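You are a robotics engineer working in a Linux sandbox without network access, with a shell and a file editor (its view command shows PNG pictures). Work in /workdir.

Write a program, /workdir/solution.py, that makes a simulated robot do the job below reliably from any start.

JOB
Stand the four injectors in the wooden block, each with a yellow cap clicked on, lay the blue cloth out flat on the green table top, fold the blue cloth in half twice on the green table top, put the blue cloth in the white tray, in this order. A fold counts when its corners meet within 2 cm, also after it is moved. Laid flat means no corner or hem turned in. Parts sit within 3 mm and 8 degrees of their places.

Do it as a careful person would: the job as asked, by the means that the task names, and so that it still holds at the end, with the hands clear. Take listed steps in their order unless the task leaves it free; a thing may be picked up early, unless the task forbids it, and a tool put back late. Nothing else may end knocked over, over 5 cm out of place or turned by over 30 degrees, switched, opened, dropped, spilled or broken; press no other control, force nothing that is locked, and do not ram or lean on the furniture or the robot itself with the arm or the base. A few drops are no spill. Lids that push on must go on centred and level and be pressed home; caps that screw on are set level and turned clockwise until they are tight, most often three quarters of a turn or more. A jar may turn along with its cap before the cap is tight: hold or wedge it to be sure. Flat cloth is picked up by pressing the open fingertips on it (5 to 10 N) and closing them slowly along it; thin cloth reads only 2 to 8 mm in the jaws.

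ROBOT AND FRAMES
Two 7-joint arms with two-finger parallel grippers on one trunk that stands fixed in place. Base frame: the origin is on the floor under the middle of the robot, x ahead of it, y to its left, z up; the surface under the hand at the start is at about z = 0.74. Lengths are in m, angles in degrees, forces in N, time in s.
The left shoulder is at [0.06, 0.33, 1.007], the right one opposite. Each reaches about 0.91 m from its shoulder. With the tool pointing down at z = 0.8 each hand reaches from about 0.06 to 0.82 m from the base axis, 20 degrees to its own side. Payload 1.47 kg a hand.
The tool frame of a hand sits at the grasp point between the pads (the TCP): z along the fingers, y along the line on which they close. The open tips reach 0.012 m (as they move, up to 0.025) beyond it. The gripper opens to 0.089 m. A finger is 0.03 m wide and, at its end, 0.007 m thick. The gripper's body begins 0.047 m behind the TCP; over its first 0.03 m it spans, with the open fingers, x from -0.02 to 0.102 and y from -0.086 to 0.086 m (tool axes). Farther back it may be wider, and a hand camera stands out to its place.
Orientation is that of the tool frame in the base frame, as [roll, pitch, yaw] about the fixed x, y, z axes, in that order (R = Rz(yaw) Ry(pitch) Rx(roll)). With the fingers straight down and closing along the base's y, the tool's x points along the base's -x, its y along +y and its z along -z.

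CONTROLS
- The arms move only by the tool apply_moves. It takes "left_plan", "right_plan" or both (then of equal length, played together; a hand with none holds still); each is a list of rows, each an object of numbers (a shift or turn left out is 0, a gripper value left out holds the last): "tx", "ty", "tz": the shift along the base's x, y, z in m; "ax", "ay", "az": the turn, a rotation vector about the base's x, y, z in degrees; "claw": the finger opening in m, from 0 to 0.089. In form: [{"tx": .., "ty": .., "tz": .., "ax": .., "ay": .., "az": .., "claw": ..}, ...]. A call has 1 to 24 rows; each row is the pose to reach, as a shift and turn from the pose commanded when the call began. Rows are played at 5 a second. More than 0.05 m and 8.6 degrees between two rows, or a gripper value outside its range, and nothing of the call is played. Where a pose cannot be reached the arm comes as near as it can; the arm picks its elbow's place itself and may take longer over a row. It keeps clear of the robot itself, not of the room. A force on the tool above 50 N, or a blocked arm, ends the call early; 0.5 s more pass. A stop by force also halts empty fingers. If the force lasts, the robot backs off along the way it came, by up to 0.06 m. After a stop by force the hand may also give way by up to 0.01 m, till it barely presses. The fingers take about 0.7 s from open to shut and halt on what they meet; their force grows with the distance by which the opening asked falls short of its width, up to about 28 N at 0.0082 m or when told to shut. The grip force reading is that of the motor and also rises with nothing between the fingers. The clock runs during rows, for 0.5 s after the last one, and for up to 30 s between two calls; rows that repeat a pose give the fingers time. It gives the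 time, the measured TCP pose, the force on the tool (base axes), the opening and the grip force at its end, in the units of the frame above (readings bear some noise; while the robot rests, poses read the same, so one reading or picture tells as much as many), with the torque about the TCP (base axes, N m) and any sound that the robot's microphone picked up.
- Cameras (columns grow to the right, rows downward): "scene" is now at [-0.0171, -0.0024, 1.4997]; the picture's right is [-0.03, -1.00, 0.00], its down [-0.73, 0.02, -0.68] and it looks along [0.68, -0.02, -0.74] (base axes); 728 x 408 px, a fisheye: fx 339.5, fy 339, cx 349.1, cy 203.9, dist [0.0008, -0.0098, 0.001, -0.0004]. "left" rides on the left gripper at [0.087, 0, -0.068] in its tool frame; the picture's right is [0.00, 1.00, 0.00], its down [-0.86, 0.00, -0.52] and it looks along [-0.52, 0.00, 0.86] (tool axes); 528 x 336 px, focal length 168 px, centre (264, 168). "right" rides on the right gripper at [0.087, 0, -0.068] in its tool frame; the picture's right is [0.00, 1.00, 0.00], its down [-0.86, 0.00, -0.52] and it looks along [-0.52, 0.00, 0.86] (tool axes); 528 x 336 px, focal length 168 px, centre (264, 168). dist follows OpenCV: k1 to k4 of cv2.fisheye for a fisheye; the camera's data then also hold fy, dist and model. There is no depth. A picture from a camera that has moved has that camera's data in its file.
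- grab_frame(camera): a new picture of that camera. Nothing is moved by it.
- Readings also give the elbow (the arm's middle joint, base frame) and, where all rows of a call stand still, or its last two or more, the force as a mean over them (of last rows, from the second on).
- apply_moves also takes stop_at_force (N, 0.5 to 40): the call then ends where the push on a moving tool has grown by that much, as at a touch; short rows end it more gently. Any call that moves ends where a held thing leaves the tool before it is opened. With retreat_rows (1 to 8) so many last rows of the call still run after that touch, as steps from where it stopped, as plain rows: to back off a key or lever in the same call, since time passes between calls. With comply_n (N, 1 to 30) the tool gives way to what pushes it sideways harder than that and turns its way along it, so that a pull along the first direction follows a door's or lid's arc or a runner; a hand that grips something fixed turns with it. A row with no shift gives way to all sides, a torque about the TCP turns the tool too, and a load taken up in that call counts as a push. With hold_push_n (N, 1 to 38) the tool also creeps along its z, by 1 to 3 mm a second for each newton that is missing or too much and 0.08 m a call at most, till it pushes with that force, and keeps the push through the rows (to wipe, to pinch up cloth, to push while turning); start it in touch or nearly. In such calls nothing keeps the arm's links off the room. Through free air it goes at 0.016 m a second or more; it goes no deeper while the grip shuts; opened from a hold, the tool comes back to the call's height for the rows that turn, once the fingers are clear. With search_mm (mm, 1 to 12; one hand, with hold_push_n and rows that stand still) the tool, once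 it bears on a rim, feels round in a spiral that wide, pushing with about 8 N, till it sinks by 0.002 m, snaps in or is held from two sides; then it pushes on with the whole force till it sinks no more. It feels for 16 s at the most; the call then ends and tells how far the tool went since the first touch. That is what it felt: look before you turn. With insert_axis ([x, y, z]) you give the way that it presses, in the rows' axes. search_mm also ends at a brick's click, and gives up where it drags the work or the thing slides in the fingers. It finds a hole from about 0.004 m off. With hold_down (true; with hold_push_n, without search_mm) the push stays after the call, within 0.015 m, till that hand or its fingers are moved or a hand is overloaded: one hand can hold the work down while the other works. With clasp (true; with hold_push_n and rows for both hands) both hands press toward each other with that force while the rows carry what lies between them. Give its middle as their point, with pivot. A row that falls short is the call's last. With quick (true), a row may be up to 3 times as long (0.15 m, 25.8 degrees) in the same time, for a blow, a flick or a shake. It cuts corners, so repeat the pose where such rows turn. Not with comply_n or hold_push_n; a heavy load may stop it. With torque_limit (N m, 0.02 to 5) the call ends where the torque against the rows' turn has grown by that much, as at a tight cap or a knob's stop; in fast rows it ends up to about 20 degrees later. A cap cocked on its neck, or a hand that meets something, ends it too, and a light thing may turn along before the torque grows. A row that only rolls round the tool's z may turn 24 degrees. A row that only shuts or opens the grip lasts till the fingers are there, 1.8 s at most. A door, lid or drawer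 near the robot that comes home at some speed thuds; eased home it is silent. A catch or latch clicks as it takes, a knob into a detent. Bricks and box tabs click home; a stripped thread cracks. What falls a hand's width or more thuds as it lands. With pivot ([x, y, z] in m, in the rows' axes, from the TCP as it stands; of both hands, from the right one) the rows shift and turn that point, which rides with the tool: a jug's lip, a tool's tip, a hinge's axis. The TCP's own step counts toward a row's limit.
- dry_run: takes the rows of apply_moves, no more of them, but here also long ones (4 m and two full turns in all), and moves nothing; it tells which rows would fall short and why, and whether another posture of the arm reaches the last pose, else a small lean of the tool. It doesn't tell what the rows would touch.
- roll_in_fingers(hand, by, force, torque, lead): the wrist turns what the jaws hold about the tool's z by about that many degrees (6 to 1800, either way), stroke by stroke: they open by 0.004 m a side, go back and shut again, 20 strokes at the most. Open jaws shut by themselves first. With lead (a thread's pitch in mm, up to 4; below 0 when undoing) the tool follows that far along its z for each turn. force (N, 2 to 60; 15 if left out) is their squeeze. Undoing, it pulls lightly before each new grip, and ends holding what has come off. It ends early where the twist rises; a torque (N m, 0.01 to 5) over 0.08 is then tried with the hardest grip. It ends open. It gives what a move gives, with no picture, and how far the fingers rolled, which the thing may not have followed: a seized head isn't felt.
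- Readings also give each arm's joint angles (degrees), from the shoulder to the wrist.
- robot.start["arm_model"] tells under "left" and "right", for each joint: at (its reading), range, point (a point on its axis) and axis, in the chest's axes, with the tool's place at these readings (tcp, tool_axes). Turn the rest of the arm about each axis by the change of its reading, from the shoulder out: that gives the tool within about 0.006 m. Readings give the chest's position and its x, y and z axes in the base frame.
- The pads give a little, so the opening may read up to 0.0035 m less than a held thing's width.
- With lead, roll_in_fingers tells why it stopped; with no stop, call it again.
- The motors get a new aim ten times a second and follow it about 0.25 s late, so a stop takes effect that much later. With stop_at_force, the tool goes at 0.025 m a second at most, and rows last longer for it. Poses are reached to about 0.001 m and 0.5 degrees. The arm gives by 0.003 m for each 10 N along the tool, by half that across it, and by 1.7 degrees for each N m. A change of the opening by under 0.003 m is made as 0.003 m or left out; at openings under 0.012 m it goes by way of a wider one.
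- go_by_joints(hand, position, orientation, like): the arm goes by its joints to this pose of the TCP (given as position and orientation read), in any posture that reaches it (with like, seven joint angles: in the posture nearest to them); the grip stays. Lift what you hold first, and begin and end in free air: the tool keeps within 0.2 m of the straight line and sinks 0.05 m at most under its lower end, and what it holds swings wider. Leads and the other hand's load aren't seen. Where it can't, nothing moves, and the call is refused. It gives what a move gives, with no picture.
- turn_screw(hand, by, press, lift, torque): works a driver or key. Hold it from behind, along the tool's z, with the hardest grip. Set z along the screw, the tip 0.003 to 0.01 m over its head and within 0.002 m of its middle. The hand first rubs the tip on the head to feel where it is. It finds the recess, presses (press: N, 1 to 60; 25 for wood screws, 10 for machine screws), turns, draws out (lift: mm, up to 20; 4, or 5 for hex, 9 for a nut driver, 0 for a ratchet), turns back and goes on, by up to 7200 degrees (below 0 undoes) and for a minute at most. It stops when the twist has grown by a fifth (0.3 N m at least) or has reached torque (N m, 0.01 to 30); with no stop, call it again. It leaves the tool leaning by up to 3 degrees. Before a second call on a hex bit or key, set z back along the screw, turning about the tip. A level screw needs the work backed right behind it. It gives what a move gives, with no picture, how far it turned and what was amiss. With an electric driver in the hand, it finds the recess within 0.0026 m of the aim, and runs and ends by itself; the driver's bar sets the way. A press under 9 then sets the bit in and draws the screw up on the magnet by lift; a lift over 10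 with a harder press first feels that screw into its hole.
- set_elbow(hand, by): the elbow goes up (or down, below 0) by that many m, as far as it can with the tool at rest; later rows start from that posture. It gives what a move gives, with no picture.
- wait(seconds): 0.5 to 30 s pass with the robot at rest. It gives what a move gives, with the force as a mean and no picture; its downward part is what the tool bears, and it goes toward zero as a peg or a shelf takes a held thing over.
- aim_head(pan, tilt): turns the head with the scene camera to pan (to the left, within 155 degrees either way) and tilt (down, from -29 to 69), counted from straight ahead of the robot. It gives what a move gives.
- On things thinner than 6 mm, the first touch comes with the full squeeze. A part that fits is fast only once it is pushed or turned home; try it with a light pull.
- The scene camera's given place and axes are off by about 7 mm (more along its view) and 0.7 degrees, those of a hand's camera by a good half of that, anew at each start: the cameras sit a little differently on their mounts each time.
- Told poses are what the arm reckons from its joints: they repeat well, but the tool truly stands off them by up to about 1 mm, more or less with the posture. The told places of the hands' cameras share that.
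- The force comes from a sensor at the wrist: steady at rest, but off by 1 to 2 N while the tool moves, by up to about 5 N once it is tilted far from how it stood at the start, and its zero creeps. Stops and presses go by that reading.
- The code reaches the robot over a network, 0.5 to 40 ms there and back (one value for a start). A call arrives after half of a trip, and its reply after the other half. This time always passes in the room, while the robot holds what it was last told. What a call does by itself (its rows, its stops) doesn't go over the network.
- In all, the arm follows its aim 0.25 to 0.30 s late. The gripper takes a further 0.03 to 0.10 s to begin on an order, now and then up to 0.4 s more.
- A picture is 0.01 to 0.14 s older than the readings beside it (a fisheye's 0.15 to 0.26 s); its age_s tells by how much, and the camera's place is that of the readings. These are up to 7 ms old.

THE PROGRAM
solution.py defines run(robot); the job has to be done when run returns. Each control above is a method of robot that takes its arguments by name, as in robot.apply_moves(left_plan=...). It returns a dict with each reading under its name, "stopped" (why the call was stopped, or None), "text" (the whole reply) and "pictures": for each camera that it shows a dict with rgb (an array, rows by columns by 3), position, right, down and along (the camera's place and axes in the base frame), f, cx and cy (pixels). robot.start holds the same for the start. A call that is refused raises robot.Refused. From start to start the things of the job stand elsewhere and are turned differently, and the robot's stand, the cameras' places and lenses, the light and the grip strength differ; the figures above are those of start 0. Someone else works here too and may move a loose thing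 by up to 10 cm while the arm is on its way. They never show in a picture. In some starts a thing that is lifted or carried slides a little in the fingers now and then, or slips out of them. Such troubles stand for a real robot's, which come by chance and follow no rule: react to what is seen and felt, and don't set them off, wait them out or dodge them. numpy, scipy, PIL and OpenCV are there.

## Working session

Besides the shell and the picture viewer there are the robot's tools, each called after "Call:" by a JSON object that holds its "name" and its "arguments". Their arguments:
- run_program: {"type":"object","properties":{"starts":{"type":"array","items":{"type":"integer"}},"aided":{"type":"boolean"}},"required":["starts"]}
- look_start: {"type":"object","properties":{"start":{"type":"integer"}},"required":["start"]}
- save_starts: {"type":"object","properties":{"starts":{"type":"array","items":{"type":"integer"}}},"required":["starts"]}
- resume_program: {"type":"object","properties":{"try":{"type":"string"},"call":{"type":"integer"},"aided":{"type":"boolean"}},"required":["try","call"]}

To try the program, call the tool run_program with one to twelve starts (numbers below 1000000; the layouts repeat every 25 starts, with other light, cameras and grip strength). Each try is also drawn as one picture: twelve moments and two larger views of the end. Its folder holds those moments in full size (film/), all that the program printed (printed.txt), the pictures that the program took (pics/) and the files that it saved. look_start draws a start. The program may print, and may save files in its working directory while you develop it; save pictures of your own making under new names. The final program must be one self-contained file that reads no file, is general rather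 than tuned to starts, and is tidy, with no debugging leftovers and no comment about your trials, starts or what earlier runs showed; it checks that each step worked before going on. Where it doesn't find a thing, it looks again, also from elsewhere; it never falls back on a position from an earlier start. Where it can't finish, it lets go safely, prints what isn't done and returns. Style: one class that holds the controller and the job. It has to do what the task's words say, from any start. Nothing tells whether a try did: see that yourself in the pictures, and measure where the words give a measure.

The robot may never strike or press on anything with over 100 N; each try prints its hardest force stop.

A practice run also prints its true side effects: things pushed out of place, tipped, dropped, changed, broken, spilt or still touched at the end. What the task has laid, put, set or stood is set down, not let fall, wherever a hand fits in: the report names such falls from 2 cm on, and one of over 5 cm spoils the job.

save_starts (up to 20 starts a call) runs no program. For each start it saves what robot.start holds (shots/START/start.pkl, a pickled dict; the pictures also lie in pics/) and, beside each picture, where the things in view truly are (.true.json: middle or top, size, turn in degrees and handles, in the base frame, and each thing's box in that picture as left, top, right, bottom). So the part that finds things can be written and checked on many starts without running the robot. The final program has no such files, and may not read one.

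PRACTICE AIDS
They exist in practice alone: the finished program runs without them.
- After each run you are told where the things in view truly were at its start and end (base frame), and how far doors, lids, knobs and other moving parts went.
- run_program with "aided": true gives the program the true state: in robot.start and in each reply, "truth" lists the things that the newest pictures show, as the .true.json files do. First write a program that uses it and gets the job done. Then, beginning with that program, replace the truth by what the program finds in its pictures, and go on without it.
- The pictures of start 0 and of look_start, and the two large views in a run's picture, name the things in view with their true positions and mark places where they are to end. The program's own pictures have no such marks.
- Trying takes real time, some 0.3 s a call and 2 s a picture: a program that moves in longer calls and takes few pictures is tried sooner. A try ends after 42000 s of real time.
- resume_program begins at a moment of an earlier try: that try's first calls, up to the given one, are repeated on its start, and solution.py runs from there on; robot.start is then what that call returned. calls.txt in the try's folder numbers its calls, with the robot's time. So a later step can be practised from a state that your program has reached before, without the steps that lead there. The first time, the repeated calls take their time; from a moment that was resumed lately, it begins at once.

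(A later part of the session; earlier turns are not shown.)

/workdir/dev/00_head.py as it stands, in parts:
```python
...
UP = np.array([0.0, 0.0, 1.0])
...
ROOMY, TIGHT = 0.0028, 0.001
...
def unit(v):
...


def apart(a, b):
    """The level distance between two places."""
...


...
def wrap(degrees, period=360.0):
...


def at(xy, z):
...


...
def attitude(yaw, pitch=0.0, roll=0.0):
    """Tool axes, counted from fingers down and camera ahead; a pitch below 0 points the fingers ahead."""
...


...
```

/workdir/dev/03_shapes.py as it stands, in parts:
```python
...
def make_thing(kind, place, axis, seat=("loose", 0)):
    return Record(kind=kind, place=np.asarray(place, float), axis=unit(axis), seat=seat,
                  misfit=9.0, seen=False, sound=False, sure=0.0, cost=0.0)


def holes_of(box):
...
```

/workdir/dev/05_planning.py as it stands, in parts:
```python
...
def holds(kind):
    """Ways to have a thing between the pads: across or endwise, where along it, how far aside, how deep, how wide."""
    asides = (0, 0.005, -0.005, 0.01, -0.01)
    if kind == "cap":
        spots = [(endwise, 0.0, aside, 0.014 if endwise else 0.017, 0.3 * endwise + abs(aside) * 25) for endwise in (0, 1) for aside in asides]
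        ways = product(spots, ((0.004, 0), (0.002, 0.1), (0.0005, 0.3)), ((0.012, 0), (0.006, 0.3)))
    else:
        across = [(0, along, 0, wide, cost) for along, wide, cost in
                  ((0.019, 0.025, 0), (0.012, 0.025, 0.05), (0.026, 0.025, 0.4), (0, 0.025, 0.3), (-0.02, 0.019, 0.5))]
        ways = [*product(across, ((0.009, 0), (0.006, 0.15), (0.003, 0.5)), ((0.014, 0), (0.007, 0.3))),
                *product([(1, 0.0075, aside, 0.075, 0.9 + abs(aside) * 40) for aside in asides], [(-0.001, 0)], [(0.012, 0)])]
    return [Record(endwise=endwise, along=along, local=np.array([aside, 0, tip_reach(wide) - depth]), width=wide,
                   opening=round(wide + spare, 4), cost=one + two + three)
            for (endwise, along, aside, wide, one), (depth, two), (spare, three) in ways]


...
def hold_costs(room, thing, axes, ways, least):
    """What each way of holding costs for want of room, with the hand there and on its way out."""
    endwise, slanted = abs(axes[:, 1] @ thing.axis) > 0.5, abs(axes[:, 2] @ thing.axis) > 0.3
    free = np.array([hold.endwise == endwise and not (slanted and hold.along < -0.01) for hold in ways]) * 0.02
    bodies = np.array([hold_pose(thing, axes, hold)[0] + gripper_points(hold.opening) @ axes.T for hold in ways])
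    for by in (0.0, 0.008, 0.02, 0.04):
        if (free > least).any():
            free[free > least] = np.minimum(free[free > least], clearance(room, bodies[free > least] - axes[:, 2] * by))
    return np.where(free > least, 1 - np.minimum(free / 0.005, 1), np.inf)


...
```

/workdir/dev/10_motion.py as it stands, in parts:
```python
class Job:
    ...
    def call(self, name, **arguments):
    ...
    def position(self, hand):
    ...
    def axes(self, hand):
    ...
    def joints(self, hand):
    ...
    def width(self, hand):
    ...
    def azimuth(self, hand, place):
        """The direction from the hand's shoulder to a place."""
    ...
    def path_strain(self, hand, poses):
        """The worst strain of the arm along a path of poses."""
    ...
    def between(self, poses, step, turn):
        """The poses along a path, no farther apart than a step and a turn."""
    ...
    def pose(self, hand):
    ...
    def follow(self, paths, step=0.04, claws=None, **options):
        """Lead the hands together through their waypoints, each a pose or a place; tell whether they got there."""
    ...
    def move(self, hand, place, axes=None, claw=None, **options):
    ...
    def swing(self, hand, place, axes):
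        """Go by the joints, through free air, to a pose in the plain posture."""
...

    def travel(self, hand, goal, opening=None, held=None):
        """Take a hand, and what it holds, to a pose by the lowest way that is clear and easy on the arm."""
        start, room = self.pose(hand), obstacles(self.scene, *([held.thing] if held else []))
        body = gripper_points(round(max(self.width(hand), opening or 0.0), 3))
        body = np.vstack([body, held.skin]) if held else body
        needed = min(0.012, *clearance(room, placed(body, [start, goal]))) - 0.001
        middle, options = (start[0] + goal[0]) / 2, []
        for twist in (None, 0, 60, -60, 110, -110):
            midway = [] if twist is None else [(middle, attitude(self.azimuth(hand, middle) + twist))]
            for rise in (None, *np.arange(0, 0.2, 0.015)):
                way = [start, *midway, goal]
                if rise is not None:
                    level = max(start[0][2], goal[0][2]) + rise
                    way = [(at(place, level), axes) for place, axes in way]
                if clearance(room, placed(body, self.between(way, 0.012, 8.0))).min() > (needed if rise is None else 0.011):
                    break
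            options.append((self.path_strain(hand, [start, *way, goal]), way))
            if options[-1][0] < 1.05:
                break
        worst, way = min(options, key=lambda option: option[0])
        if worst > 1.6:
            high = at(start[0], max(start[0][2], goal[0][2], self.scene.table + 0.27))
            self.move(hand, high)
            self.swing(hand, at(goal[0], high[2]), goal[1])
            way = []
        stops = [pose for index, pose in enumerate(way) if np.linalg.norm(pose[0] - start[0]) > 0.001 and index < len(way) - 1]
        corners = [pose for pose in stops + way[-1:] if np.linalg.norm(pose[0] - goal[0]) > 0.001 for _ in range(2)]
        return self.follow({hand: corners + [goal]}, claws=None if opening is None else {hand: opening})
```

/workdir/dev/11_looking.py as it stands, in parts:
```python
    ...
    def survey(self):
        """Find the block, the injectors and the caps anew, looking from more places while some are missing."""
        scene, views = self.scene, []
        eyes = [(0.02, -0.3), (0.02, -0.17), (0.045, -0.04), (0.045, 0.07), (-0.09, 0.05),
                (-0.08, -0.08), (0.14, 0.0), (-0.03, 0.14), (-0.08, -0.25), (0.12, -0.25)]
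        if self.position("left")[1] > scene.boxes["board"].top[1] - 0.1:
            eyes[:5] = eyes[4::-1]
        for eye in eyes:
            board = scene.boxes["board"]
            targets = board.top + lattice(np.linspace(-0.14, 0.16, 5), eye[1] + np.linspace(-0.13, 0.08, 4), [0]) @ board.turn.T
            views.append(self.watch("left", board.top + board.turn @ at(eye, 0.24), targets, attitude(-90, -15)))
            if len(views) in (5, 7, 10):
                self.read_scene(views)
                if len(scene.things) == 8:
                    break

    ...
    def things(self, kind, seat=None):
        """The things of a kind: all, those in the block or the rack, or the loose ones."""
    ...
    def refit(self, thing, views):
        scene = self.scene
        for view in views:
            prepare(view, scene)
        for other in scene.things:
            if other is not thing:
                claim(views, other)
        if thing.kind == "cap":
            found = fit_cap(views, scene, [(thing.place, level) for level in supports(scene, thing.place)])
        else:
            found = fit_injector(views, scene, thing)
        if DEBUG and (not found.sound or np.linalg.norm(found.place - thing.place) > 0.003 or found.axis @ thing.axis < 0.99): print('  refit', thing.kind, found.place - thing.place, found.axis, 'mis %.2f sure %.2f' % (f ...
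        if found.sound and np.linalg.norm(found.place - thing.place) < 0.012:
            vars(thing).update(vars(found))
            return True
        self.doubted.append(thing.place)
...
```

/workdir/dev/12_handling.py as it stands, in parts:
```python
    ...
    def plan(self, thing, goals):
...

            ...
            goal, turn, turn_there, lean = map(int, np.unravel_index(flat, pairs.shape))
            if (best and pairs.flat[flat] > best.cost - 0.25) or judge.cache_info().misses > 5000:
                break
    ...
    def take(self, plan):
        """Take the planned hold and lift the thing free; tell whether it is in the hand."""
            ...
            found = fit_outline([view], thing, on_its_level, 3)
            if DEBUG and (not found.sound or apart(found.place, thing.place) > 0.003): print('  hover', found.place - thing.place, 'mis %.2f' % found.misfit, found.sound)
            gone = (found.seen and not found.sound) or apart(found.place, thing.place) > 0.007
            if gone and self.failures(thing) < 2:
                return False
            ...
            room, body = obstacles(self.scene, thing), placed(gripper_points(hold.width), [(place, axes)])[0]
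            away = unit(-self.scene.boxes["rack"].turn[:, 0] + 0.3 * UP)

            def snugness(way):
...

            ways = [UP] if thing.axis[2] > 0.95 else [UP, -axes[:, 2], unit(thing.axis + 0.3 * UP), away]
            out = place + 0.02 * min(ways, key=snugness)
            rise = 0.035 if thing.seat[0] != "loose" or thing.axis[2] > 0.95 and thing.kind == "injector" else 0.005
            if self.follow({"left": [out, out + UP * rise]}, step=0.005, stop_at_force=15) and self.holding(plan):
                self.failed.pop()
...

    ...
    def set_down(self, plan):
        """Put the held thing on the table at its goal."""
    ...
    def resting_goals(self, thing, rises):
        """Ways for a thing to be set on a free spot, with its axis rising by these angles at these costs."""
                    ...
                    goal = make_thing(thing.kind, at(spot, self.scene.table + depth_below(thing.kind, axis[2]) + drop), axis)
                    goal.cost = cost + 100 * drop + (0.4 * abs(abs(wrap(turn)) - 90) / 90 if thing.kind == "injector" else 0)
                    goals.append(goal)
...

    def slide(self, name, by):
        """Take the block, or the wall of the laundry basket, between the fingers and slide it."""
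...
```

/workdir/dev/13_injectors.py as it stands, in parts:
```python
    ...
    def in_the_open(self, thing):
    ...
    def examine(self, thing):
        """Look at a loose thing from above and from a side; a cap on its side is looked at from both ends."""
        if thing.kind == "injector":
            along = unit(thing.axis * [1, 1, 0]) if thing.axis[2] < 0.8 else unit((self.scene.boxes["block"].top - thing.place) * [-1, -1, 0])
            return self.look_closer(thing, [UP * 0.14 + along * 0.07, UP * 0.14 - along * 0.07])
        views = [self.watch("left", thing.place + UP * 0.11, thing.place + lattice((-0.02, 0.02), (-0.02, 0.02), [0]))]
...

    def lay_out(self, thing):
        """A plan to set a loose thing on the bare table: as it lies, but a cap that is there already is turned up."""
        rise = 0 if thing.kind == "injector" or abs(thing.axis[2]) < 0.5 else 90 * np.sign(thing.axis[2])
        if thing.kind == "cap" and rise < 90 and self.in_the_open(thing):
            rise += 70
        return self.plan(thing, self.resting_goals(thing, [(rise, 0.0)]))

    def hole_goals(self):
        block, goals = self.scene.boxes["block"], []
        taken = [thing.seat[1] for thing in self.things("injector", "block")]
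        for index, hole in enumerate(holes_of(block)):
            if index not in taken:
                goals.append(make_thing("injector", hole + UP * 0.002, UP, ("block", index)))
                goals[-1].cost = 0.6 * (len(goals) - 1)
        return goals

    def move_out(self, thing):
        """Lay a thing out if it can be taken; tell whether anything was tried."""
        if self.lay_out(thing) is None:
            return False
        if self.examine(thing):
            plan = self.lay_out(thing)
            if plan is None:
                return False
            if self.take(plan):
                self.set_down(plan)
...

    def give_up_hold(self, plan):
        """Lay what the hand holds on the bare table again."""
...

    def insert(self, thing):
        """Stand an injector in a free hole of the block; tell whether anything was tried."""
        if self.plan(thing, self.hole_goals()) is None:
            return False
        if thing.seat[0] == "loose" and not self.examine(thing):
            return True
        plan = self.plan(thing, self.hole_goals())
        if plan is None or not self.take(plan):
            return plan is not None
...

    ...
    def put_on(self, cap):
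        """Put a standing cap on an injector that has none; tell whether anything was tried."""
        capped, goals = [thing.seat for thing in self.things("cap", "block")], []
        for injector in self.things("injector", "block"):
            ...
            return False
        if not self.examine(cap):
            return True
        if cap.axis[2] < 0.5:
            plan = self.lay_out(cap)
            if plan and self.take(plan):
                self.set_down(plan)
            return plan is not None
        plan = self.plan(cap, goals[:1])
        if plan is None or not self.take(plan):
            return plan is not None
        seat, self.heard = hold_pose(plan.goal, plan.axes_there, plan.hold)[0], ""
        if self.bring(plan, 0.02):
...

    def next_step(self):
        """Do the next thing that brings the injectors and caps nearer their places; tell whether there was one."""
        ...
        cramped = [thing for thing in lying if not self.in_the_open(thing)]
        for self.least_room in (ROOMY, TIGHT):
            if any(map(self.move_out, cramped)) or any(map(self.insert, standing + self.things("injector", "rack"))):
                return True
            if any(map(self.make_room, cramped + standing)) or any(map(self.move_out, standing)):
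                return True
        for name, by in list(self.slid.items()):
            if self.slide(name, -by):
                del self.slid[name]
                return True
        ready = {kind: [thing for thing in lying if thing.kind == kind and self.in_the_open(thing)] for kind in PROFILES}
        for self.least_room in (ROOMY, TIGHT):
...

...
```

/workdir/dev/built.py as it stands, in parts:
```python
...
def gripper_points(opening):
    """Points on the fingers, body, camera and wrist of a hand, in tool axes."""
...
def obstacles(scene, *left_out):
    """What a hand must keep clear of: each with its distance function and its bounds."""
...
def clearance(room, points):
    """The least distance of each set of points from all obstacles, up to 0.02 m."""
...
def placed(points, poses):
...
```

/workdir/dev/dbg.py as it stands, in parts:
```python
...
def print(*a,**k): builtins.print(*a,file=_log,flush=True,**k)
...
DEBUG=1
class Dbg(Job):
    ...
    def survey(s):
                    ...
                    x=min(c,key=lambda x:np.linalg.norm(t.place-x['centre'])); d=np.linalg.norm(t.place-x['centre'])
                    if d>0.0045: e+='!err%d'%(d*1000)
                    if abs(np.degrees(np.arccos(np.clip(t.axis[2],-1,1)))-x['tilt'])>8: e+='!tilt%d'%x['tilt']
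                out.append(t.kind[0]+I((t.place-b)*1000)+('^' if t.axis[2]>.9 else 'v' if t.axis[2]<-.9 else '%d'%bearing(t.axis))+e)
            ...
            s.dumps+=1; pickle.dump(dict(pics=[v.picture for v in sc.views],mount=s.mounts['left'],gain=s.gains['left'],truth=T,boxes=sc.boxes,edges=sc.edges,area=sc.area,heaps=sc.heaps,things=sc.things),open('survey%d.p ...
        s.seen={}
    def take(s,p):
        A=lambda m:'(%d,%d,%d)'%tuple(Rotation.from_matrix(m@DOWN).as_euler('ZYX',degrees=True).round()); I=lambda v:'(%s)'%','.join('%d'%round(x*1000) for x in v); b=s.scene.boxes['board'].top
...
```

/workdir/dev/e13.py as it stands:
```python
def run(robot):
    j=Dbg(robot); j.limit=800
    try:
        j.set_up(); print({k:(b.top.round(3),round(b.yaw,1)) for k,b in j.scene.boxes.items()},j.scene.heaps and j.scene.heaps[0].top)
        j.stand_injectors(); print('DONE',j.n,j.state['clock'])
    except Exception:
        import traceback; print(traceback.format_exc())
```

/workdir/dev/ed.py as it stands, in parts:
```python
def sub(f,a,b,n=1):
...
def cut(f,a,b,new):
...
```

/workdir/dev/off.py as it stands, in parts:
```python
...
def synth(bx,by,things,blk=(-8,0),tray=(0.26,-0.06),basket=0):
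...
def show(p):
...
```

```bash
cd /workdir && cat dev/ed.py && cat > /tmp/p.py <<'EOF'
exec(open('/workdir/dev/ed.py').read())
cut('10_motion.py','    def travel(self','\0',"") if False else None
s=open('/workdir/dev/10_motion.py').read()
s=s[:s.index('    def travel(self')]+'''    def raise_elbow(self, hand):
        """The elbow wanders outward as the arm works, which costs reach; put it back on top."""
        if abs(self.joints(hand)[2]) > 20:
            if DEBUG > 0.5: before = self.joints(hand)
            self.call("set_elbow", hand=hand, by=0.3)
            if DEBUG and abs(self.joints(hand)[2]) > 20: print('  elbow', before, self.joints(hand))

    def travel(self, hand, goal, opening=None, held=None):
        """Take a hand, and what it holds, to a pose by the lowest way that is clear and easy on the arm."""
        start, room = self.pose(hand), obstacles(self.scene, *([held.thing] if held else []))
        body = gripper_points(round(max(self.width(hand), opening or 0.0), 3))
        body = np.vstack([body, held.skin]) if held else body
        middle, options = (start[0] + goal[0]) / 2, []
        for twist in (None, 0, 60, -60, 110, -110):
            midway = [] if twist is None else [(middle, attitude(self.azimuth(hand, middle) + twist))]
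            for rise in (None, *np.arange(0, 0.2, 0.015)):
                way = [start, *midway, goal]
                if rise is not None:
                    level = max(start[0][2], goal[0][2]) + rise
                    way = [(at(place, level), axes) for place, axes in way]
                if clearance(room, placed(body, self.between(way, 0.012, 8.0))).min() > 0.012:
                    break
            options.append((self.path_strain(hand, [start, *way, goal]), way))
            if options[-1][0] < 1.05:
                break
        worst, way = min(options, key=lambda option: option[0])
        tight = clearance(room, placed(body, [start, goal])) < 0.012
        if tight[0]:
            self.move(hand, *way[0], step=0.015, stop_at_force=15)
        self.raise_elbow(hand)
        if worst > 1.6:
            high = at(start[0], max(start[0][2], goal[0][2], self.scene.table + 0.27))
            self.move(hand, high)
            self.swing(hand, at(goal[0], high[2]), goal[1])
            way = way[-1:]
        way = [pose for pose in way[:-1] if np.linalg.norm(pose[0] - self.position(hand)) > 0.002] + way[-1:]
        way += [] if tight[1] or way[-1] is goal else [goal]
        corners = [pose for pose in way[:-1] for _ in range(2)] + way[-1:]
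        arrived = self.follow({hand: corners}, claws=None if opening is None else {hand: opening})
        self.raise_elbow(hand)
        return self.move(hand, *goal, step=0.015, stop_at_force=8) if arrived and tight[1] else arrived
'''
open('/workdir/dev/10_motion.py','w').write(s)
EOF
python3 /tmp/p.py
```

```text
def sub(f,a,b,n=1):
    f='/workdir/dev/'+f if not f.startswith('/') else f
    s=open(f).read(); assert a in s,(f,a); open(f,'w').write(s.replace(a,b) if n==0 else s.replace(a,b,n))
def cut(f,a,b,new):
    f='/workdir/dev/'+f
    s=open(f).read(); i=s.index(a); k=s.index(b,i+1) if b else len(s); open(f,'w').write(s[:i]+new+s[k:])
```

```bash
cd /workdir && cat > /tmp/p.py <<'EOF'
exec(open('/workdir/dev/ed.py').read())
sub('10_motion.py','''            if DEBUG > 0.5: before = self.joints(hand)
''','''            if DEBUG: before = self.joints(hand)
''')
sub('05_planning.py','''        spots = [(endwise, 0.0, aside, 0.014 if endwise else 0.017, 0.3 * endwise + abs(aside) * 25) for endwise in (0, 1) for aside in asides]
''','''        spots = [(endwise, 0.0, aside, 0.014 if endwise else 0.017, 0.3 * endwise + abs(aside) * 25) for endwise in (0, 1) for aside in asides]
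        spots += [(0, 0.0, side * aside, 0.017, cost) for side in (1, -1) for aside, cost in ((0.012, 1.2), (0.0135, 2.0))]
''')
sub('05_planning.py','''(0, 0.025, 0.3), (-0.02, 0.019, 0.5))]''','''(0, 0.025, 0.3), (-0.02, 0.019, 0.5),
                   (0.033, 0.025, 1.5), (-0.029, 0.019, 1.5), (0.038, 0.025, 2.5), (-0.036, 0.019, 2.5))]''')
sub('05_planning.py','''    for by in (0.0, 0.008, 0.02, 0.04):
        if (free > least).any():
            free[free > least] = np.minimum(free[free > least], clearance(room, bodies[free > least] - axes[:, 2] * by))''',
'''    for back, rise in ((0, 0), (0.008, 0), (0.02, 0), (0.04, 0), (0.04, 0.015), (0.04, 0.03)):
        if (free > least).any():
            free[free > least] = np.minimum(free[free > least], clearance(room, bodies[free > least] - axes[:, 2] * back + UP * rise))''')
sub('03_shapes.py','sure=0.0, cost=0.0)','sure=0.0, cost=0.0, examined=False)')
sub('12_handling.py','misses > 5000','misses > 3000')
sub('12_handling.py','''            gone = (found.seen and not found.sound) or apart(found.place, thing.place) > 0.007
''','''            off = found.place - thing.place
            gone = found.seen and found.misfit > 0.5 or np.linalg.norm(off - 0.65 * (off @ thing.axis) * thing.axis) > 0.007
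''')
sub('12_handling.py','''            if DEBUG and (not found.sound or apart(found.place, thing.place) > 0.003): print(''','''            if DEBUG and (found.misfit > 0.35 or apart(found.place, thing.place) > 0.005): print(''')
sub('12_handling.py','''            away = unit(-self.scene.boxes["rack"].turn[:, 0] + 0.3 * UP)
''','''            rack = self.scene.boxes["rack"]
            away = rack.turn[:, 0] * np.sign((thing.place - rack.top) @ rack.turn[:, 0])
''')
sub('12_handling.py','''            ways = [UP] if thing.axis[2] > 0.95 else [UP, -axes[:, 2], unit(thing.axis + 0.3 * UP), away]
''','''            upright = thing.kind == "injector" and thing.axis[2] > 0.95
            slides = (away, thing.axis * np.sign(thing.axis @ away + 1e-9)) if thing.kind == "injector" else (away,)
            ways = [UP] if upright else [UP, -axes[:, 2], *(unit(way + part * UP) for way in slides for part in (0.3, 0.08))]
''')
sub('12_handling.py','''            rise = 0.035 if thing.seat[0] != "loose" or thing.axis[2] > 0.95 and thing.kind == "injector" else 0.005
            if self.follow({"left": [out, out + UP * rise]}, step''','''            if self.follow({"left": [out, out + UP * (0.035 if upright else 0.005)]}, step''')
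sub('12_handling.py','''(0.4 * abs(abs(wrap(turn)) - 90) / 90 if thing.kind == "injector" else 0)''','''(0.6 * abs(abs(wrap(turn)) - 90) / 90 if abs(rise) < 45 else 0)''')
sub('11_looking.py','''eyes = [(0.02, -0.3), (0.02, -0.17),''','''eyes = [(0.02, -0.41), (0.02, -0.3), (0.02, -0.17),''')
sub('11_looking.py','eyes[:5] = eyes[4::-1]','eyes[:6] = eyes[5::-1]')
sub('11_looking.py','in (5, 7, 10)','in (6, 8, 11)')
sub('11_looking.py','vars(thing).update(vars(found))','vars(thing).update(vars(found), examined=True)')
sub('13_injectors.py','''from both ends."""
''','''from both ends."""
        if thing.examined:
            return True
''')
cut('13_injectors.py','    def lay_out(','    def give_up_hold','''    def lay_out(self, thing):
        """A plan to set a loose thing on the bare table: as it lies, but a cap that is there already is turned up."""
        rise = 0 if thing.kind == "injector" or abs(thing.axis[2]) < 0.5 else 90 * np.sign(thing.axis[2])
        turned = None
        if thing.kind == "cap" and rise < 90 and self.in_the_open(thing):
            turned = self.plan(thing, self.resting_goals(thing, [(rise + 70, 0.0)]))
        return turned or self.plan(thing, self.resting_goals(thing, [(rise, 0.0)]))

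    def next_hole(self):
        """The injector to be, in the first free hole: filled in a row, the holes leave the hand one free side."""
        taken = [thing.seat[1] for thing in self.things("injector", "block")]
        return [make_thing("injector", hole + UP * 0.002, UP, ("block", index))
                for index, hole in enumerate(holes_of(self.scene.boxes["block"])) if index not in taken][:1]

    def move_out(self, thing):
        """Lay a thing out if it can be taken; tell whether anything was tried."""
        if self.examine(thing):
            plan = self.lay_out(thing)
            if plan is None:
                return False
            if self.take(plan):
                self.set_down(plan)
        return True

''')
sub('13_injectors.py','''        if self.plan(thing, self.hole_goals()) is None:
            return False
        if thing.seat[0] == "loose" and not self.examine(thing):
            return True
        plan = self.plan(thing, self.hole_goals())
''','''        if thing.seat[0] == "loose" and not self.examine(thing):
            return True
        plan = self.plan(thing, self.next_hole())
''')
cut('13_injectors.py','        capped, goals = [thing.seat','        if not self.examine(cap):','''        capped = [thing.seat for thing in self.things("cap", "block")]
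        goals = [make_thing("cap", injector.place + UP * 0.042, UP, injector.seat)
                 for injector in self.things("injector", "block") if injector.seat not in capped]
        if not goals:
            return False
''')
sub('13_injectors.py','''        if cap.axis[2] < 0.5:
            plan = self.lay_out(cap)
            if plan and self.take(plan):
                self.set_down(plan)
            return plan is not None
        plan = self.plan(cap, goals[:1])
        if plan is None or not self.take(plan):
            return plan is not None
''','''        plan = self.plan(cap, goals[:1]) if cap.axis[2] > 0.5 else None
        if plan is None:
            return self.move_out(cap)
        if not self.take(plan):
            return True
''')
cut('13_injectors.py','        for self.least_room in (ROOMY, TIGHT):\n            if any(map(self.move_out, cramped))','        ready = {','''        for self.least_room in (ROOMY, TIGHT):
            if any(map(self.move_out, cramped)) or any(map(self.insert, standing + self.things("injector", "rack"))):
                return True
            if any(map(self.make_room, cramped + standing)) or any(map(self.move_out, standing)):
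                return True
        if cramped or standing:
            return False
        if self.slid and len(self.scene.things) == 8 and self.slide_back():
            return True
''')
sub('13_injectors.py','''    def next_step(self):''','''    def slide_back(self):
        """Put the block and the laundry basket back where they stood; tell whether one was moved."""
        moved = [name for name, by in list(self.slid.items()) if self.slide(name, -by)]
        for name in moved:
            del self.slid[name]
        return bool(moved)

    def next_step(self):''')
sub('dbg.py',"if d>0.0045: e+=","if 0.03>d>0.0045: e+=")
sub('dbg.py',"-x['tilt'])>8: e+=","-x['tilt'])>12 and d<0.03: e+=")
EOF
python3 /tmp/p.py; cat > /tmp/t.py <<'EOF'
exec(open('/workdir/dev/off.py').read())
evidence=lambda v,c,p:(np.zeros(p.shape[:-1]),0)
for a in (137,50,-40,'v'):
    j=synth(0.43,0.275,[('c',(5,-284,-3.5 if a!='v' else -5),a),('c',(21,-208,-3.5),142)])
    t=time.time(); show(j.lay_out(j.scene.things[0])); print(time.time()-t)
j=synth(0.48,0.275,[('c',(108,-23,7),'^'),('i',(63,-3,12.4),123)],blk=(-71,0),tray=(0.28,-0.05))
for lr in (ROOMY,TIGHT):
  for th in j.scene.things:
    j.least_room=lr; t=time.time();  show(j.lay_out(th)); print(time.time()-t)
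EOF
python3 /tmp/t.py
```

```text
('c0.5', '(-43,10,0)', '(-132,10,0)', array([ 0.435, -0.01 ,  0.749]), array([0.672, 0.741, 0.   ]), {'endwise': 0, 'along': 0.0, 'local': array([0.   , 0.   , 0.023]), 'width': 0.017, 'opening': 0.029, 'cost': 0.1})
2.086656332015991
('c1.9', '(-130,-60,0)', '(-42,10,0)', array([ 0.435, -0.01 ,  0.75 ]), array([-0.253,  0.23 ,  0.94 ]), {'endwise': 0, 'along': 0.0, 'local': array([-0.01 ,  0.   ,  0.023]), 'width': 0.017, 'opening': 0.029, 'cost': 0.35})
10.226328372955322
('c1.9', '(-40,10,0)', '(-132,-60,0)', array([ 0.435, -0.01 ,  0.75 ]), array([-0.23 , -0.253,  0.94 ]), {'endwise': 0, 'along': 0.0, 'local': array([-0.01 ,  0.   ,  0.024]), 'width': 0.017, 'opening': 0.029, 'cost': 0.55})
5.818974256515503
('c2.2', '(-45,10,0)', '(-132,-60,0)', array([ 0.435, -0.01 ,  0.753]), array([-0.631, -0.696, -0.342]), {'endwise': 0, 'along': 0.0, 'local': array([-0.005,  0.   ,  0.024]), 'width': 0.017, 'opening': 0.029, 'cost': 0.425})
7.159106254577637
None
2.286524772644043
None
1.3005180358886719
('c3.3', '(0,10,0)', '(-30,10,0)', array([0.545, 0.08 , 0.75 ]), array([ 0., -0.,  1.]), {'endwise': 0, 'along': 0.0, 'local': array([-0.013,  0.   ,  0.023]), 'width': 0.017, 'opening': 0.029, 'cost': 2.1})
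3.0014259815216064
('c5.5', '(-57,-30,0)', '(-122,-30,0)', array([0.53 , 0.035, 0.752]), array([0.532, 0.847, 0.   ]), {'endwise': 0, 'along': 0.038, 'local': array([0.   , 0.   , 0.022]), 'width': 0.025, 'opening': 0.032, 'cost': 3.3})
1.9178760051727295
```

```bash
cd /workdir && cat > /tmp/p.py <<'EOF'
exec(open('/workdir/dev/ed.py').read())
sub('13_injectors.py','''        if cramped or standing:
            return False
        if self.slid and len(self.scene.things) == 8 and self.slide_back():''','''        if not cramped + standing and len(self.scene.things) == 8 and self.slide_back():''')
sub('dbg.py','''        s.seen={}
    def take''','''        s.seen={}; s.save()
    def save(s):
        sc=Record(**{k:v for k,v in vars(s.scene).items() if k!='views'})
        pickle.dump(dict({k:v for k,v in vars(s).items() if k not in ('robot','state','scene','seen','truth','n','limit')},scene=sc),open('st%d.pkl'%s.n,'wb'))
    def load(s,f): vars(s).update(pickle.load(open('/workdir/runs/'+f+'.pkl','rb')))
    def take''')
EOF
python3 /tmp/p.py; cat dev/e14.py; cat dev/e9.py; sed -i 's/j.limit=800/j.limit=1000/' dev/e13.py; ./b.sh dev/e13.py
```

```text
def run(robot):
    j=Dbg(robot); j.maxdumps=1
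    try:
        j.set_up(); print({k:(b.top.round(3),round(b.yaw,1)) for k,b in j.scene.boxes.items()},j.scene.heaps and j.scene.heaps[0].top)
        j.survey()
        for t in j.things('injector','loose')+j.things('cap','loose'): j.lay_out(t)
    except Exception:
        import traceback; print(traceback.format_exc())
def run(robot):
    j=Dbg(robot); j.resume(); t0=time.time()
    cx,cy=0.50,-0.075; h='right'; y=-0.06
    j.follow({h:[tipat([0.66,y,0.90],(-90,0,55))]},step=0.03); j.cl('tilt'); j.pic(h)
    j.follow({h:[tipat([0.62,y,0.85],(-90,0,55)),tipat([0.55,y,0.815],(-90,0,55))]},step=0.03); j.cl('mid')
    j.follow({h:[tipat([0.47,y,0.775],(-90,0,55)),tipat([0.42,y,0.755],(-90,0,55))]},step=0.03); j.cl('laid2')
    j.grip(h,0.02); j.move(h,j.position(h)+[-0.04,0,0.03],step=0.02)
    k=look(j,cx,cy,'fold2'); print(spread(k))
    print(time.time()-t0)
```

Call:
{"name": "run_program", "arguments": {"starts": [52,53,54,62,64,60], "aided": true}}

```text
start 52: the program ran to its end; ended at 1104 s after 733 calls; force stops 0; side effects: none; picture: runs/028_start52/film.png
truly, at the start (base frame, m): tested injector middle [0.52, 0.394, 0.802], turned -90.0 degrees; tested injector middle [0.48, 0.324, 0.765], turned 97.0 degrees; tested injector middle [0.52, 0.302, 0.802], turned -90.0 degrees; tested injector middle [0.521, 0.179, 0.753], turned -173.0 degrees; yellow dust cap middle [0.368, 0.358, 0.759], turned 149.0 degrees; yellow dust cap middle [0.357, 0.415, 0.759], turned 63.0 degrees; yellow dust cap middle [0.311, 0.294, 0.759], turned 176.0 degrees; yellow dust cap middle [0.323, 0.23, 0.759], turned -57.0 degrees; blue cloth middle [0.406, -0.314, 0.758], its own corners [[0.52, -0.283, 0.758], [0.464, -0.36, 0.741],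 [0.353, -0.352, 0.741], [0.396, -0.221, 0.742]], 25% lying open; green table top top [0.62, 0.14, 0.74], turned -90.0 degrees; cloth tray top [0.728, 0.294, 0.744], turned -103.0 degrees; carrying block middle [0.422, 0.325, 0.777], turned -90.0 degrees; injector board middle [0.43, 0.325, 0.77], turned -90.0 degrees; orange t-shirt middle [0.413, 0.605, 0.783], its own corners (two of the hem, then the upper outer ends) [[0.294, 0.605, 0.749], [0.452, 0.621, 0.745], [0.314, 0.489, 0.756], [0.336, 0.686, 0.749]], the middle of its top edge [0.541, 0.534, 0.746], 14% lying open; laundry tray middle [0.42, 0.597, 0.762], turned -90.0 degrees; white tray middle [0.728, 0.294, 0.751], turned -103.0 degrees
truly, at the end (base frame, m): tested injector middle [0.421, 0.39, 0.804], turned -54.0 degrees; tested injector middle [0.417, 0.252, 0.804], turned 121.0 degrees; tested injector middle [0.42, 0.344, 0.804], turned -47.0 degrees; tested injector middle [0.418, 0.298, 0.804], turned 31.0 degrees; yellow dust cap middle [0.421, 0.39, 0.845], turned 164.0 degrees; yellow dust cap middle [0.418, 0.298, 0.845], turned 64.0 degrees; yellow dust cap middle [0.417, 0.252, 0.845], turned 178.0 degrees; yellow dust cap middle [0.42, 0.344, 0.845], turned -40.0 degrees; blue cloth middle [0.406, -0.314, 0.758], its own corners [[0.52, -0.283, 0.758], [0.464, -0.36, 0.741], [0.353, -0.352, 0.741], [0.396, -0.221, 0.742]], 25% lying open; green table top top [0.62, 0.14, 0.74], turned -90.0 degrees; cloth tray top [0.728, 0.294, 0.744], turned -103.0 degrees; red peg middle [0.635, -0.205, 0.746], turned -4.0 degrees; yellow peg middle [0.635, -0.255, 0.746], turned 5.0 degrees; carrying block middle [0.419, 0.321, 0.777], turned -92.0 degrees; injector board middle [0.425, 0.325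, 0.77], turned -90.0 degrees; peg tin middle [0.745, -0.225, 0.755], turned 0.0 degrees

start 53: the program ran to its end; ended at 1494 s after 1000 calls; force stops 0; side effects: inj cap1 is still touched; picture: runs/028_start53/film.png
truly, at the start (base frame, m): tested injector middle [0.525, 0.381, 0.784], turned -92.0 degrees; tested injector middle [0.354, 0.3, 0.765], turned 85.0 degrees; tested injector middle [0.52, 0.252, 0.802], turned -90.0 degrees; tested injector middle [0.478, 0.138, 0.753], turned -114.0 degrees; yellow dust cap middle [0.311, 0.306, 0.759], turned 75.0 degrees; yellow dust cap middle [0.28, 0.247, 0.749], turned 88.0 degrees; yellow dust cap middle [0.285, 0.384, 0.748], turned 47.0 degrees; yellow dust cap middle [0.306, 0.201, 0.759], turned -95.0 degrees; blue cloth middle [0.438, -0.409, 0.759], its own corners [[0.553, -0.391, 0.76], [0.475, -0.46, 0.741], [0.374, -0.438, 0.741], [0.451, -0.324, 0.744]], 23% lying open; green table top top [0.62, 0.09, 0.74], turned -90.0 degrees; cloth tray top [0.695, 0.215, 0.744], turned -92.0 degrees; carrying block middle [0.422, 0.275, 0.777], turned -90.0 degrees; injector board middle [0.43, 0.275, 0.77], turned -90.0 degrees; red peg middle [0.635, -0.255, 0.746], turned -4.0 degrees; yellow peg middle [0.635, -0.305, 0.746], turned 5.0 degrees; peg tin middle [0.745, -0.275, 0.755], turned 0.0 degrees
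truly, at the end (base frame, m): tested injector middle [0.425, 0.345, 0.804], turned -120.0 degrees; tested injector middle [0.423, 0.208, 0.804], turned 179.0 degrees; tested injector middle [0.424, 0.3, 0.804], turned -122.0 degrees; tested injector middle [0.424, 0.253, 0.804], turned -56.0 degrees; yellow dust cap middle [0.361, -0.009, 0.747], turned 30.0 degrees; yellow dust cap middle [0.367, 0.07, 0.749], turned 139.0 degrees; yellow dust cap middle [0.497, -0.129, 0.749], turned 133.0 degrees; yellow dust cap middle [0.45, 0.066, 0.747], turned -134.0 degrees; blue cloth middle [0.438, -0.409, 0.759], its own corners [[0.553, -0.391, 0.76], [0.475, -0.46, 0.741], [0.374, -0.438, 0.741], [0.451, -0.324, 0.744]], 23% lying open; green table top top [0.62, 0.09, 0.74], turned -90.0 degrees; carrying block middle [0.424, 0.276, 0.777], turned -90.0 degrees; injector board middle [0.43, 0.275, 0.77], turned -90.0 degrees; white tray middle [0.695, 0.215, 0.751], turned -92.0 degrees; red peg middle [0.635, -0.255, 0.746], turned -4.0 degrees

start 54: the program ran to its end; ended at 1618 s after 918 calls; force stops 0; side effects: none; picture: runs/028_start54/film.png
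truly, at the start (base frame, m): tested injector middle [0.623, 0.387, 0.764], turned 27.0 degrees; tested injector middle [0.633, 0.459, 0.764], turned -16.0 degrees; tested injector middle [0.67, 0.352, 0.802], turned -90.0 degrees; tested injector middle [0.67, 0.306, 0.802], turned -90.0 degrees; yellow dust cap middle [0.485, 0.444, 0.759], turned -90.0 degrees; yellow dust cap middle [0.459, 0.243, 0.747], turned 0.0 degrees; yellow dust cap middle [0.487, 0.239, 0.747], turned 27.0 degrees; blue cloth middle [0.543, -0.251, 0.763], its own corners [[0.652, -0.252, 0.753], [0.571, -0.303, 0.741], [0.498, -0.261, 0.741], [0.58, -0.164, 0.742]], 22% lying open; green table top top [0.77, 0.19, 0.74], turned -90.0 degrees; cloth tray top [0.84, 0.375, 0.744], turned -90.0 degrees; carrying block middle [0.572, 0.375, 0.777], turned -90.0 degrees; injector board middle [0.58, 0.375, 0.77], turned -90.0 degrees
truly, at the end (base frame, m): tested injector middle [0.627, 0.433, 0.764], turned 33.0 degrees; tested injector middle [0.631, 0.498, 0.765], turned -4.0 degrees; tested injector middle [0.508, 0.483, 0.804], turned -117.0 degrees; tested injector middle [0.511, 0.437, 0.804], turned -41.0 degrees; yellow dust cap middle [0.601, 0.178, 0.747], turned -120.0 degrees; yellow dust cap middle [0.511, 0.437, 0.845], turned 176.0 degrees; yellow dust cap middle [0.667, 0.533, 0.749], turned 4.0 degrees; yellow dust cap middle [0.508, 0.483, 0.845], turned -32.0 degrees; blue cloth middle [0.543, -0.251, 0.763], its own corners [[0.652, -0.252, 0.753], [0.571, -0.303, 0.741], [0.498, -0.261, 0.741], [0.58, -0.164, 0.742]], 22% lying open; green table top top [0.77, 0.19, 0.74], turned -90.0 degrees; cloth tray top [0.847, 0.377, 0.744], turned -89.0 degrees; injector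 board middle [0.584, 0.418, 0.77], turned -85.0 degrees; carrying block middle [0.512, 0.413, 0.777], turned -86.0 degrees; white tray middle [0.847, 0.377, 0.751], turned -89.0 degrees; laundry tray middle [0.569, 0.688, 0.762], turned -89.0 degrees; orange t-shirt middle [0.562, 0.696, 0.783], its own corners (two of the hem, then the upper outer ends) [[0.443, 0.694, 0.749], [0.601, 0.713, 0.745], [0.465, 0.579, 0.756], [0.483, 0.776, 0.749]], the middle of its top edge [0.692, 0.626, 0.746], 14% lying open

start 62: the program ran to its end; ended at 1496 s after 1000 calls; force stops 0; side effects: inj cap0 on the floor; picture: runs/028_start62/film.png
truly, at the start (base frame, m): tested injector middle [0.52, 0.394, 0.802], turned -90.0 degrees; tested injector middle [0.481, 0.396, 0.764], turned -161.0 degrees; tested injector middle [0.461, 0.345, 0.764], turned 0.0 degrees; tested injector middle [0.479, 0.264, 0.781], turned -53.0 degrees; yellow dust cap middle [0.346, 0.268, 0.759], turned -115.0 degrees; yellow dust cap middle [0.331, 0.433, 0.748], turned 0.0 degrees; yellow dust cap middle [0.31, 0.193, 0.747], turned -105.0 degrees; yellow dust cap middle [0.372, 0.409, 0.759], turned -101.0 degrees; blue cloth middle [0.448, -0.339, 0.76], its own corners [[0.555, -0.309, 0.747], [0.512, -0.403, 0.741], [0.357, -0.345, 0.741], [0.446, -0.255, 0.748]], 24% lying open; green table top top [0.62, 0.14, 0.74], turned -90.0 degrees; cloth tray top [0.723, 0.309, 0.744], turned -85.0 degrees; carrying block middle [0.418, 0.325, 0.777], turned -91.0 degrees; injector board middle [0.43, 0.325, 0.77], turned -90.0 degrees; red peg middle [0.635, -0.205, 0.746], turned -4.0 degrees; yellow peg middle [0.635, -0.255, 0.746], turned 5.0 degrees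; peg tin middle [0.745, -0.225, 0.755], turned 0.0 degrees
truly, at the end (base frame, m): tested injector middle [0.407, 0.392, 0.804], turned -75.0 degrees; tested injector middle [0.401, 0.301, 0.804], turned -27.0 degrees; tested injector middle [0.591, -0.141, 0.753], turned 139.0 degrees; tested injector middle [0.403, 0.347, 0.804], turned -150.0 degrees; yellow dust cap middle [0.354, 0.009, 0.749], turned -47.0 degrees; yellow dust cap middle [0.321, 0.137, 0.747], turned -102.0 degrees; yellow dust cap middle [0.383, 0.051, 0.747], turned -133.0 degrees; blue cloth middle [0.448, -0.339, 0.76], its own corners [[0.555, -0.309, 0.747], [0.512, -0.403, 0.741], [0.357, -0.345, 0.741], [0.446, -0.255, 0.748]], 24% lying open; green table top top [0.62, 0.14, 0.74], turned -90.0 degrees; cloth tray top [0.723, 0.309, 0.744], turned -85.0 degrees; carrying block middle [0.402, 0.323, 0.777], turned -94.0 degrees; injector board middle [0.424, 0.324, 0.77], turned -89.0 degrees; white tray middle [0.723, 0.309, 0.751], turned -85.0 degrees; red peg middle [0.635, -0.205, 0.746], turned -4.0 degrees; yellow peg middle [0.635, -0.255, 0.746], turned 5.0 degrees; peg tin middle [0.745, -0.225, 0.755], turned 0.0 degrees

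start 64: the program ran to its end; ended at 1568 s after 1000 calls; force stops 0; side effects: inj cap0 on the floor; inj on the floor; picture: runs/028_start64/film.png
truly, at the start (base frame, m): tested injector middle [0.57, 0.344, 0.802], turned -90.0 degrees; tested injector middle [0.398, 0.389, 0.753], turned -93.0 degrees; tested injector middle [0.539, 0.275, 0.764], turned 29.0 degrees; tested injector middle [0.541, 0.331, 0.764], turned -121.0 degrees; yellow dust cap middle [0.396, 0.32, 0.759], turned -52.0 degrees; yellow dust cap middle [0.352, 0.303, 0.759], turned -93.0 degrees; yellow dust cap middle [0.385, 0.252, 0.759], turned -90.0 degrees; blue cloth middle [0.466, -0.377, 0.759], its own corners [[0.584, -0.356, 0.76], [0.52, -0.441, 0.741], [0.421, -0.38, 0.741], [0.467, -0.29, 0.756]], 25% lying open; green table top top [0.67, 0.09, 0.74], turned -90.0 degrees; cloth tray top [0.77, 0.208, 0.744], turned -103.0 degrees; carrying block middle [0.469, 0.275, 0.777], turned -90.0 degrees; injector board middle [0.48, 0.275, 0.77], turned -90.0 degrees
truly, at the end (base frame, m): tested injector middle [0.408, 0.343, 0.804], turned -55.0 degrees; tested injector middle [0.177, -0.678, 0.013], turned 169.0 degrees; tested injector middle [0.408, 0.299, 0.804], turned 54.0 degrees; tested injector middle [0.407, 0.251, 0.804], turned -122.0 degrees; yellow dust cap middle [0.407, 0.251, 0.845], turned -177.0 degrees; blue cloth middle [0.466, -0.377, 0.759], its own corners [[0.584, -0.356, 0.76], [0.52, -0.441, 0.741], [0.421, -0.38, 0.741], [0.467, -0.29, 0.756]], 25% lying open; green table top top [0.67, 0.09, 0.74], turned -90.0 degrees; cloth tray top [0.77, 0.208, 0.744], turned -103.0 degrees; carrying block middle [0.407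, 0.275, 0.777], turned -91.0 degrees; injector board middle [0.482, 0.274, 0.77], turned -90.0 degrees; orange t-shirt middle [0.464, 0.592, 0.783], its own corners (two of the hem, then the upper outer ends) [[0.345, 0.593, 0.749], [0.503, 0.607, 0.745], [0.364, 0.477, 0.756], [0.387, 0.674, 0.749]], the middle of its top edge [0.592, 0.519, 0.746], 14% lying open; laundry tray middle [0.471, 0.584, 0.762], turned -91.0 degrees; white tray middle [0.77, 0.208, 0.751], turned -103.0 degrees

start 60: the program ran to its end; ended at 1641 s after 1000 calls; force stops 0; side effects: none; picture: runs/028_start60/film.png
truly, at the start (base frame, m): tested injector middle [0.34, 0.209, 0.752], turned 80.0 degrees; tested injector middle [0.479, 0.329, 0.764], turned 159.0 degrees; tested injector middle [0.52, 0.302, 0.802], turned -90.0 degrees; tested injector middle [0.52, 0.256, 0.802], turned -90.0 degrees; yellow dust cap middle [0.335, 0.394, 0.759], turned -90.0 degrees; yellow dust cap middle [0.305, 0.35, 0.759], turned 135.0 degrees; yellow dust cap middle [0.331, 0.432, 0.748], turned -1.0 degrees; blue cloth middle [0.44, -0.289, 0.761], its own corners [[0.544, -0.249, 0.759], [0.49, -0.36, 0.741], [0.381, -0.234, 0.741], [0.479, -0.219, 0.741]], 24% lying open; green table top top [0.62, 0.14, 0.74], turned -90.0 degrees; cloth tray top [0.721, 0.298, 0.744], turned -96.0 degrees; carrying block middle [0.422, 0.325, 0.777], turned -90.0 degrees; injector board middle [0.43, 0.325, 0.77], turned -90.0 degrees; red peg middle [0.635, -0.205, 0.746], turned -4.0 degrees; yellow peg middle [0.635, -0.255, 0.746], turned 5.0 degrees; orange t-shirt middle [0.413, 0.605, 0.783], its own corners (two of the hem, then the upper outer ends) [[0.294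, 0.605, 0.749], [0.452, 0.621, 0.745], [0.314, 0.49, 0.756], [0.335, 0.686, 0.749]], the middle of its top edge [0.541, 0.534, 0.746], 14% lying open; laundry tray middle [0.42, 0.597, 0.762], turned -90.0 degrees
truly, at the end (base frame, m): tested injector middle [0.34, 0.209, 0.752], turned 80.0 degrees; tested injector middle [0.479, 0.327, 0.765], turned 159.0 degrees; tested injector middle [0.518, -0.074, 0.753], turned 97.0 degrees; tested injector middle [0.518, 0.254, 0.802], turned -90.0 degrees; yellow dust cap middle [0.439, 0.13, 0.747], turned -134.0 degrees; yellow dust cap middle [0.385, 0.083, 0.747], turned 105.0 degrees; yellow dust cap middle [0.331, 0.432, 0.748], turned -1.0 degrees; blue cloth middle [0.44, -0.289, 0.761], its own corners [[0.544, -0.249, 0.759], [0.49, -0.36, 0.741], [0.381, -0.234, 0.741], [0.479, -0.219, 0.741]], 24% lying open; green table top top [0.62, 0.14, 0.74], turned -90.0 degrees; cloth tray top [0.721, 0.298, 0.744], turned -96.0 degrees; carrying block middle [0.421, 0.324, 0.777], turned -91.0 degrees; injector board middle [0.429, 0.323, 0.77], turned -91.0 degrees; white tray middle [0.721, 0.298, 0.751], turned -96.0 degrees; orange t-shirt middle [0.413, 0.605, 0.783], its own corners (two of the hem, then the upper outer ends) [[0.294, 0.605, 0.749], [0.452, 0.621, 0.745], [0.314, 0.49, 0.756], [0.335, 0.686, 0.749]], the middle of its top edge [0.541, 0.534, 0.746], 14% lying open; laundry tray middle [0.42, 0.597, 0.762], turned -90.0 degrees
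```

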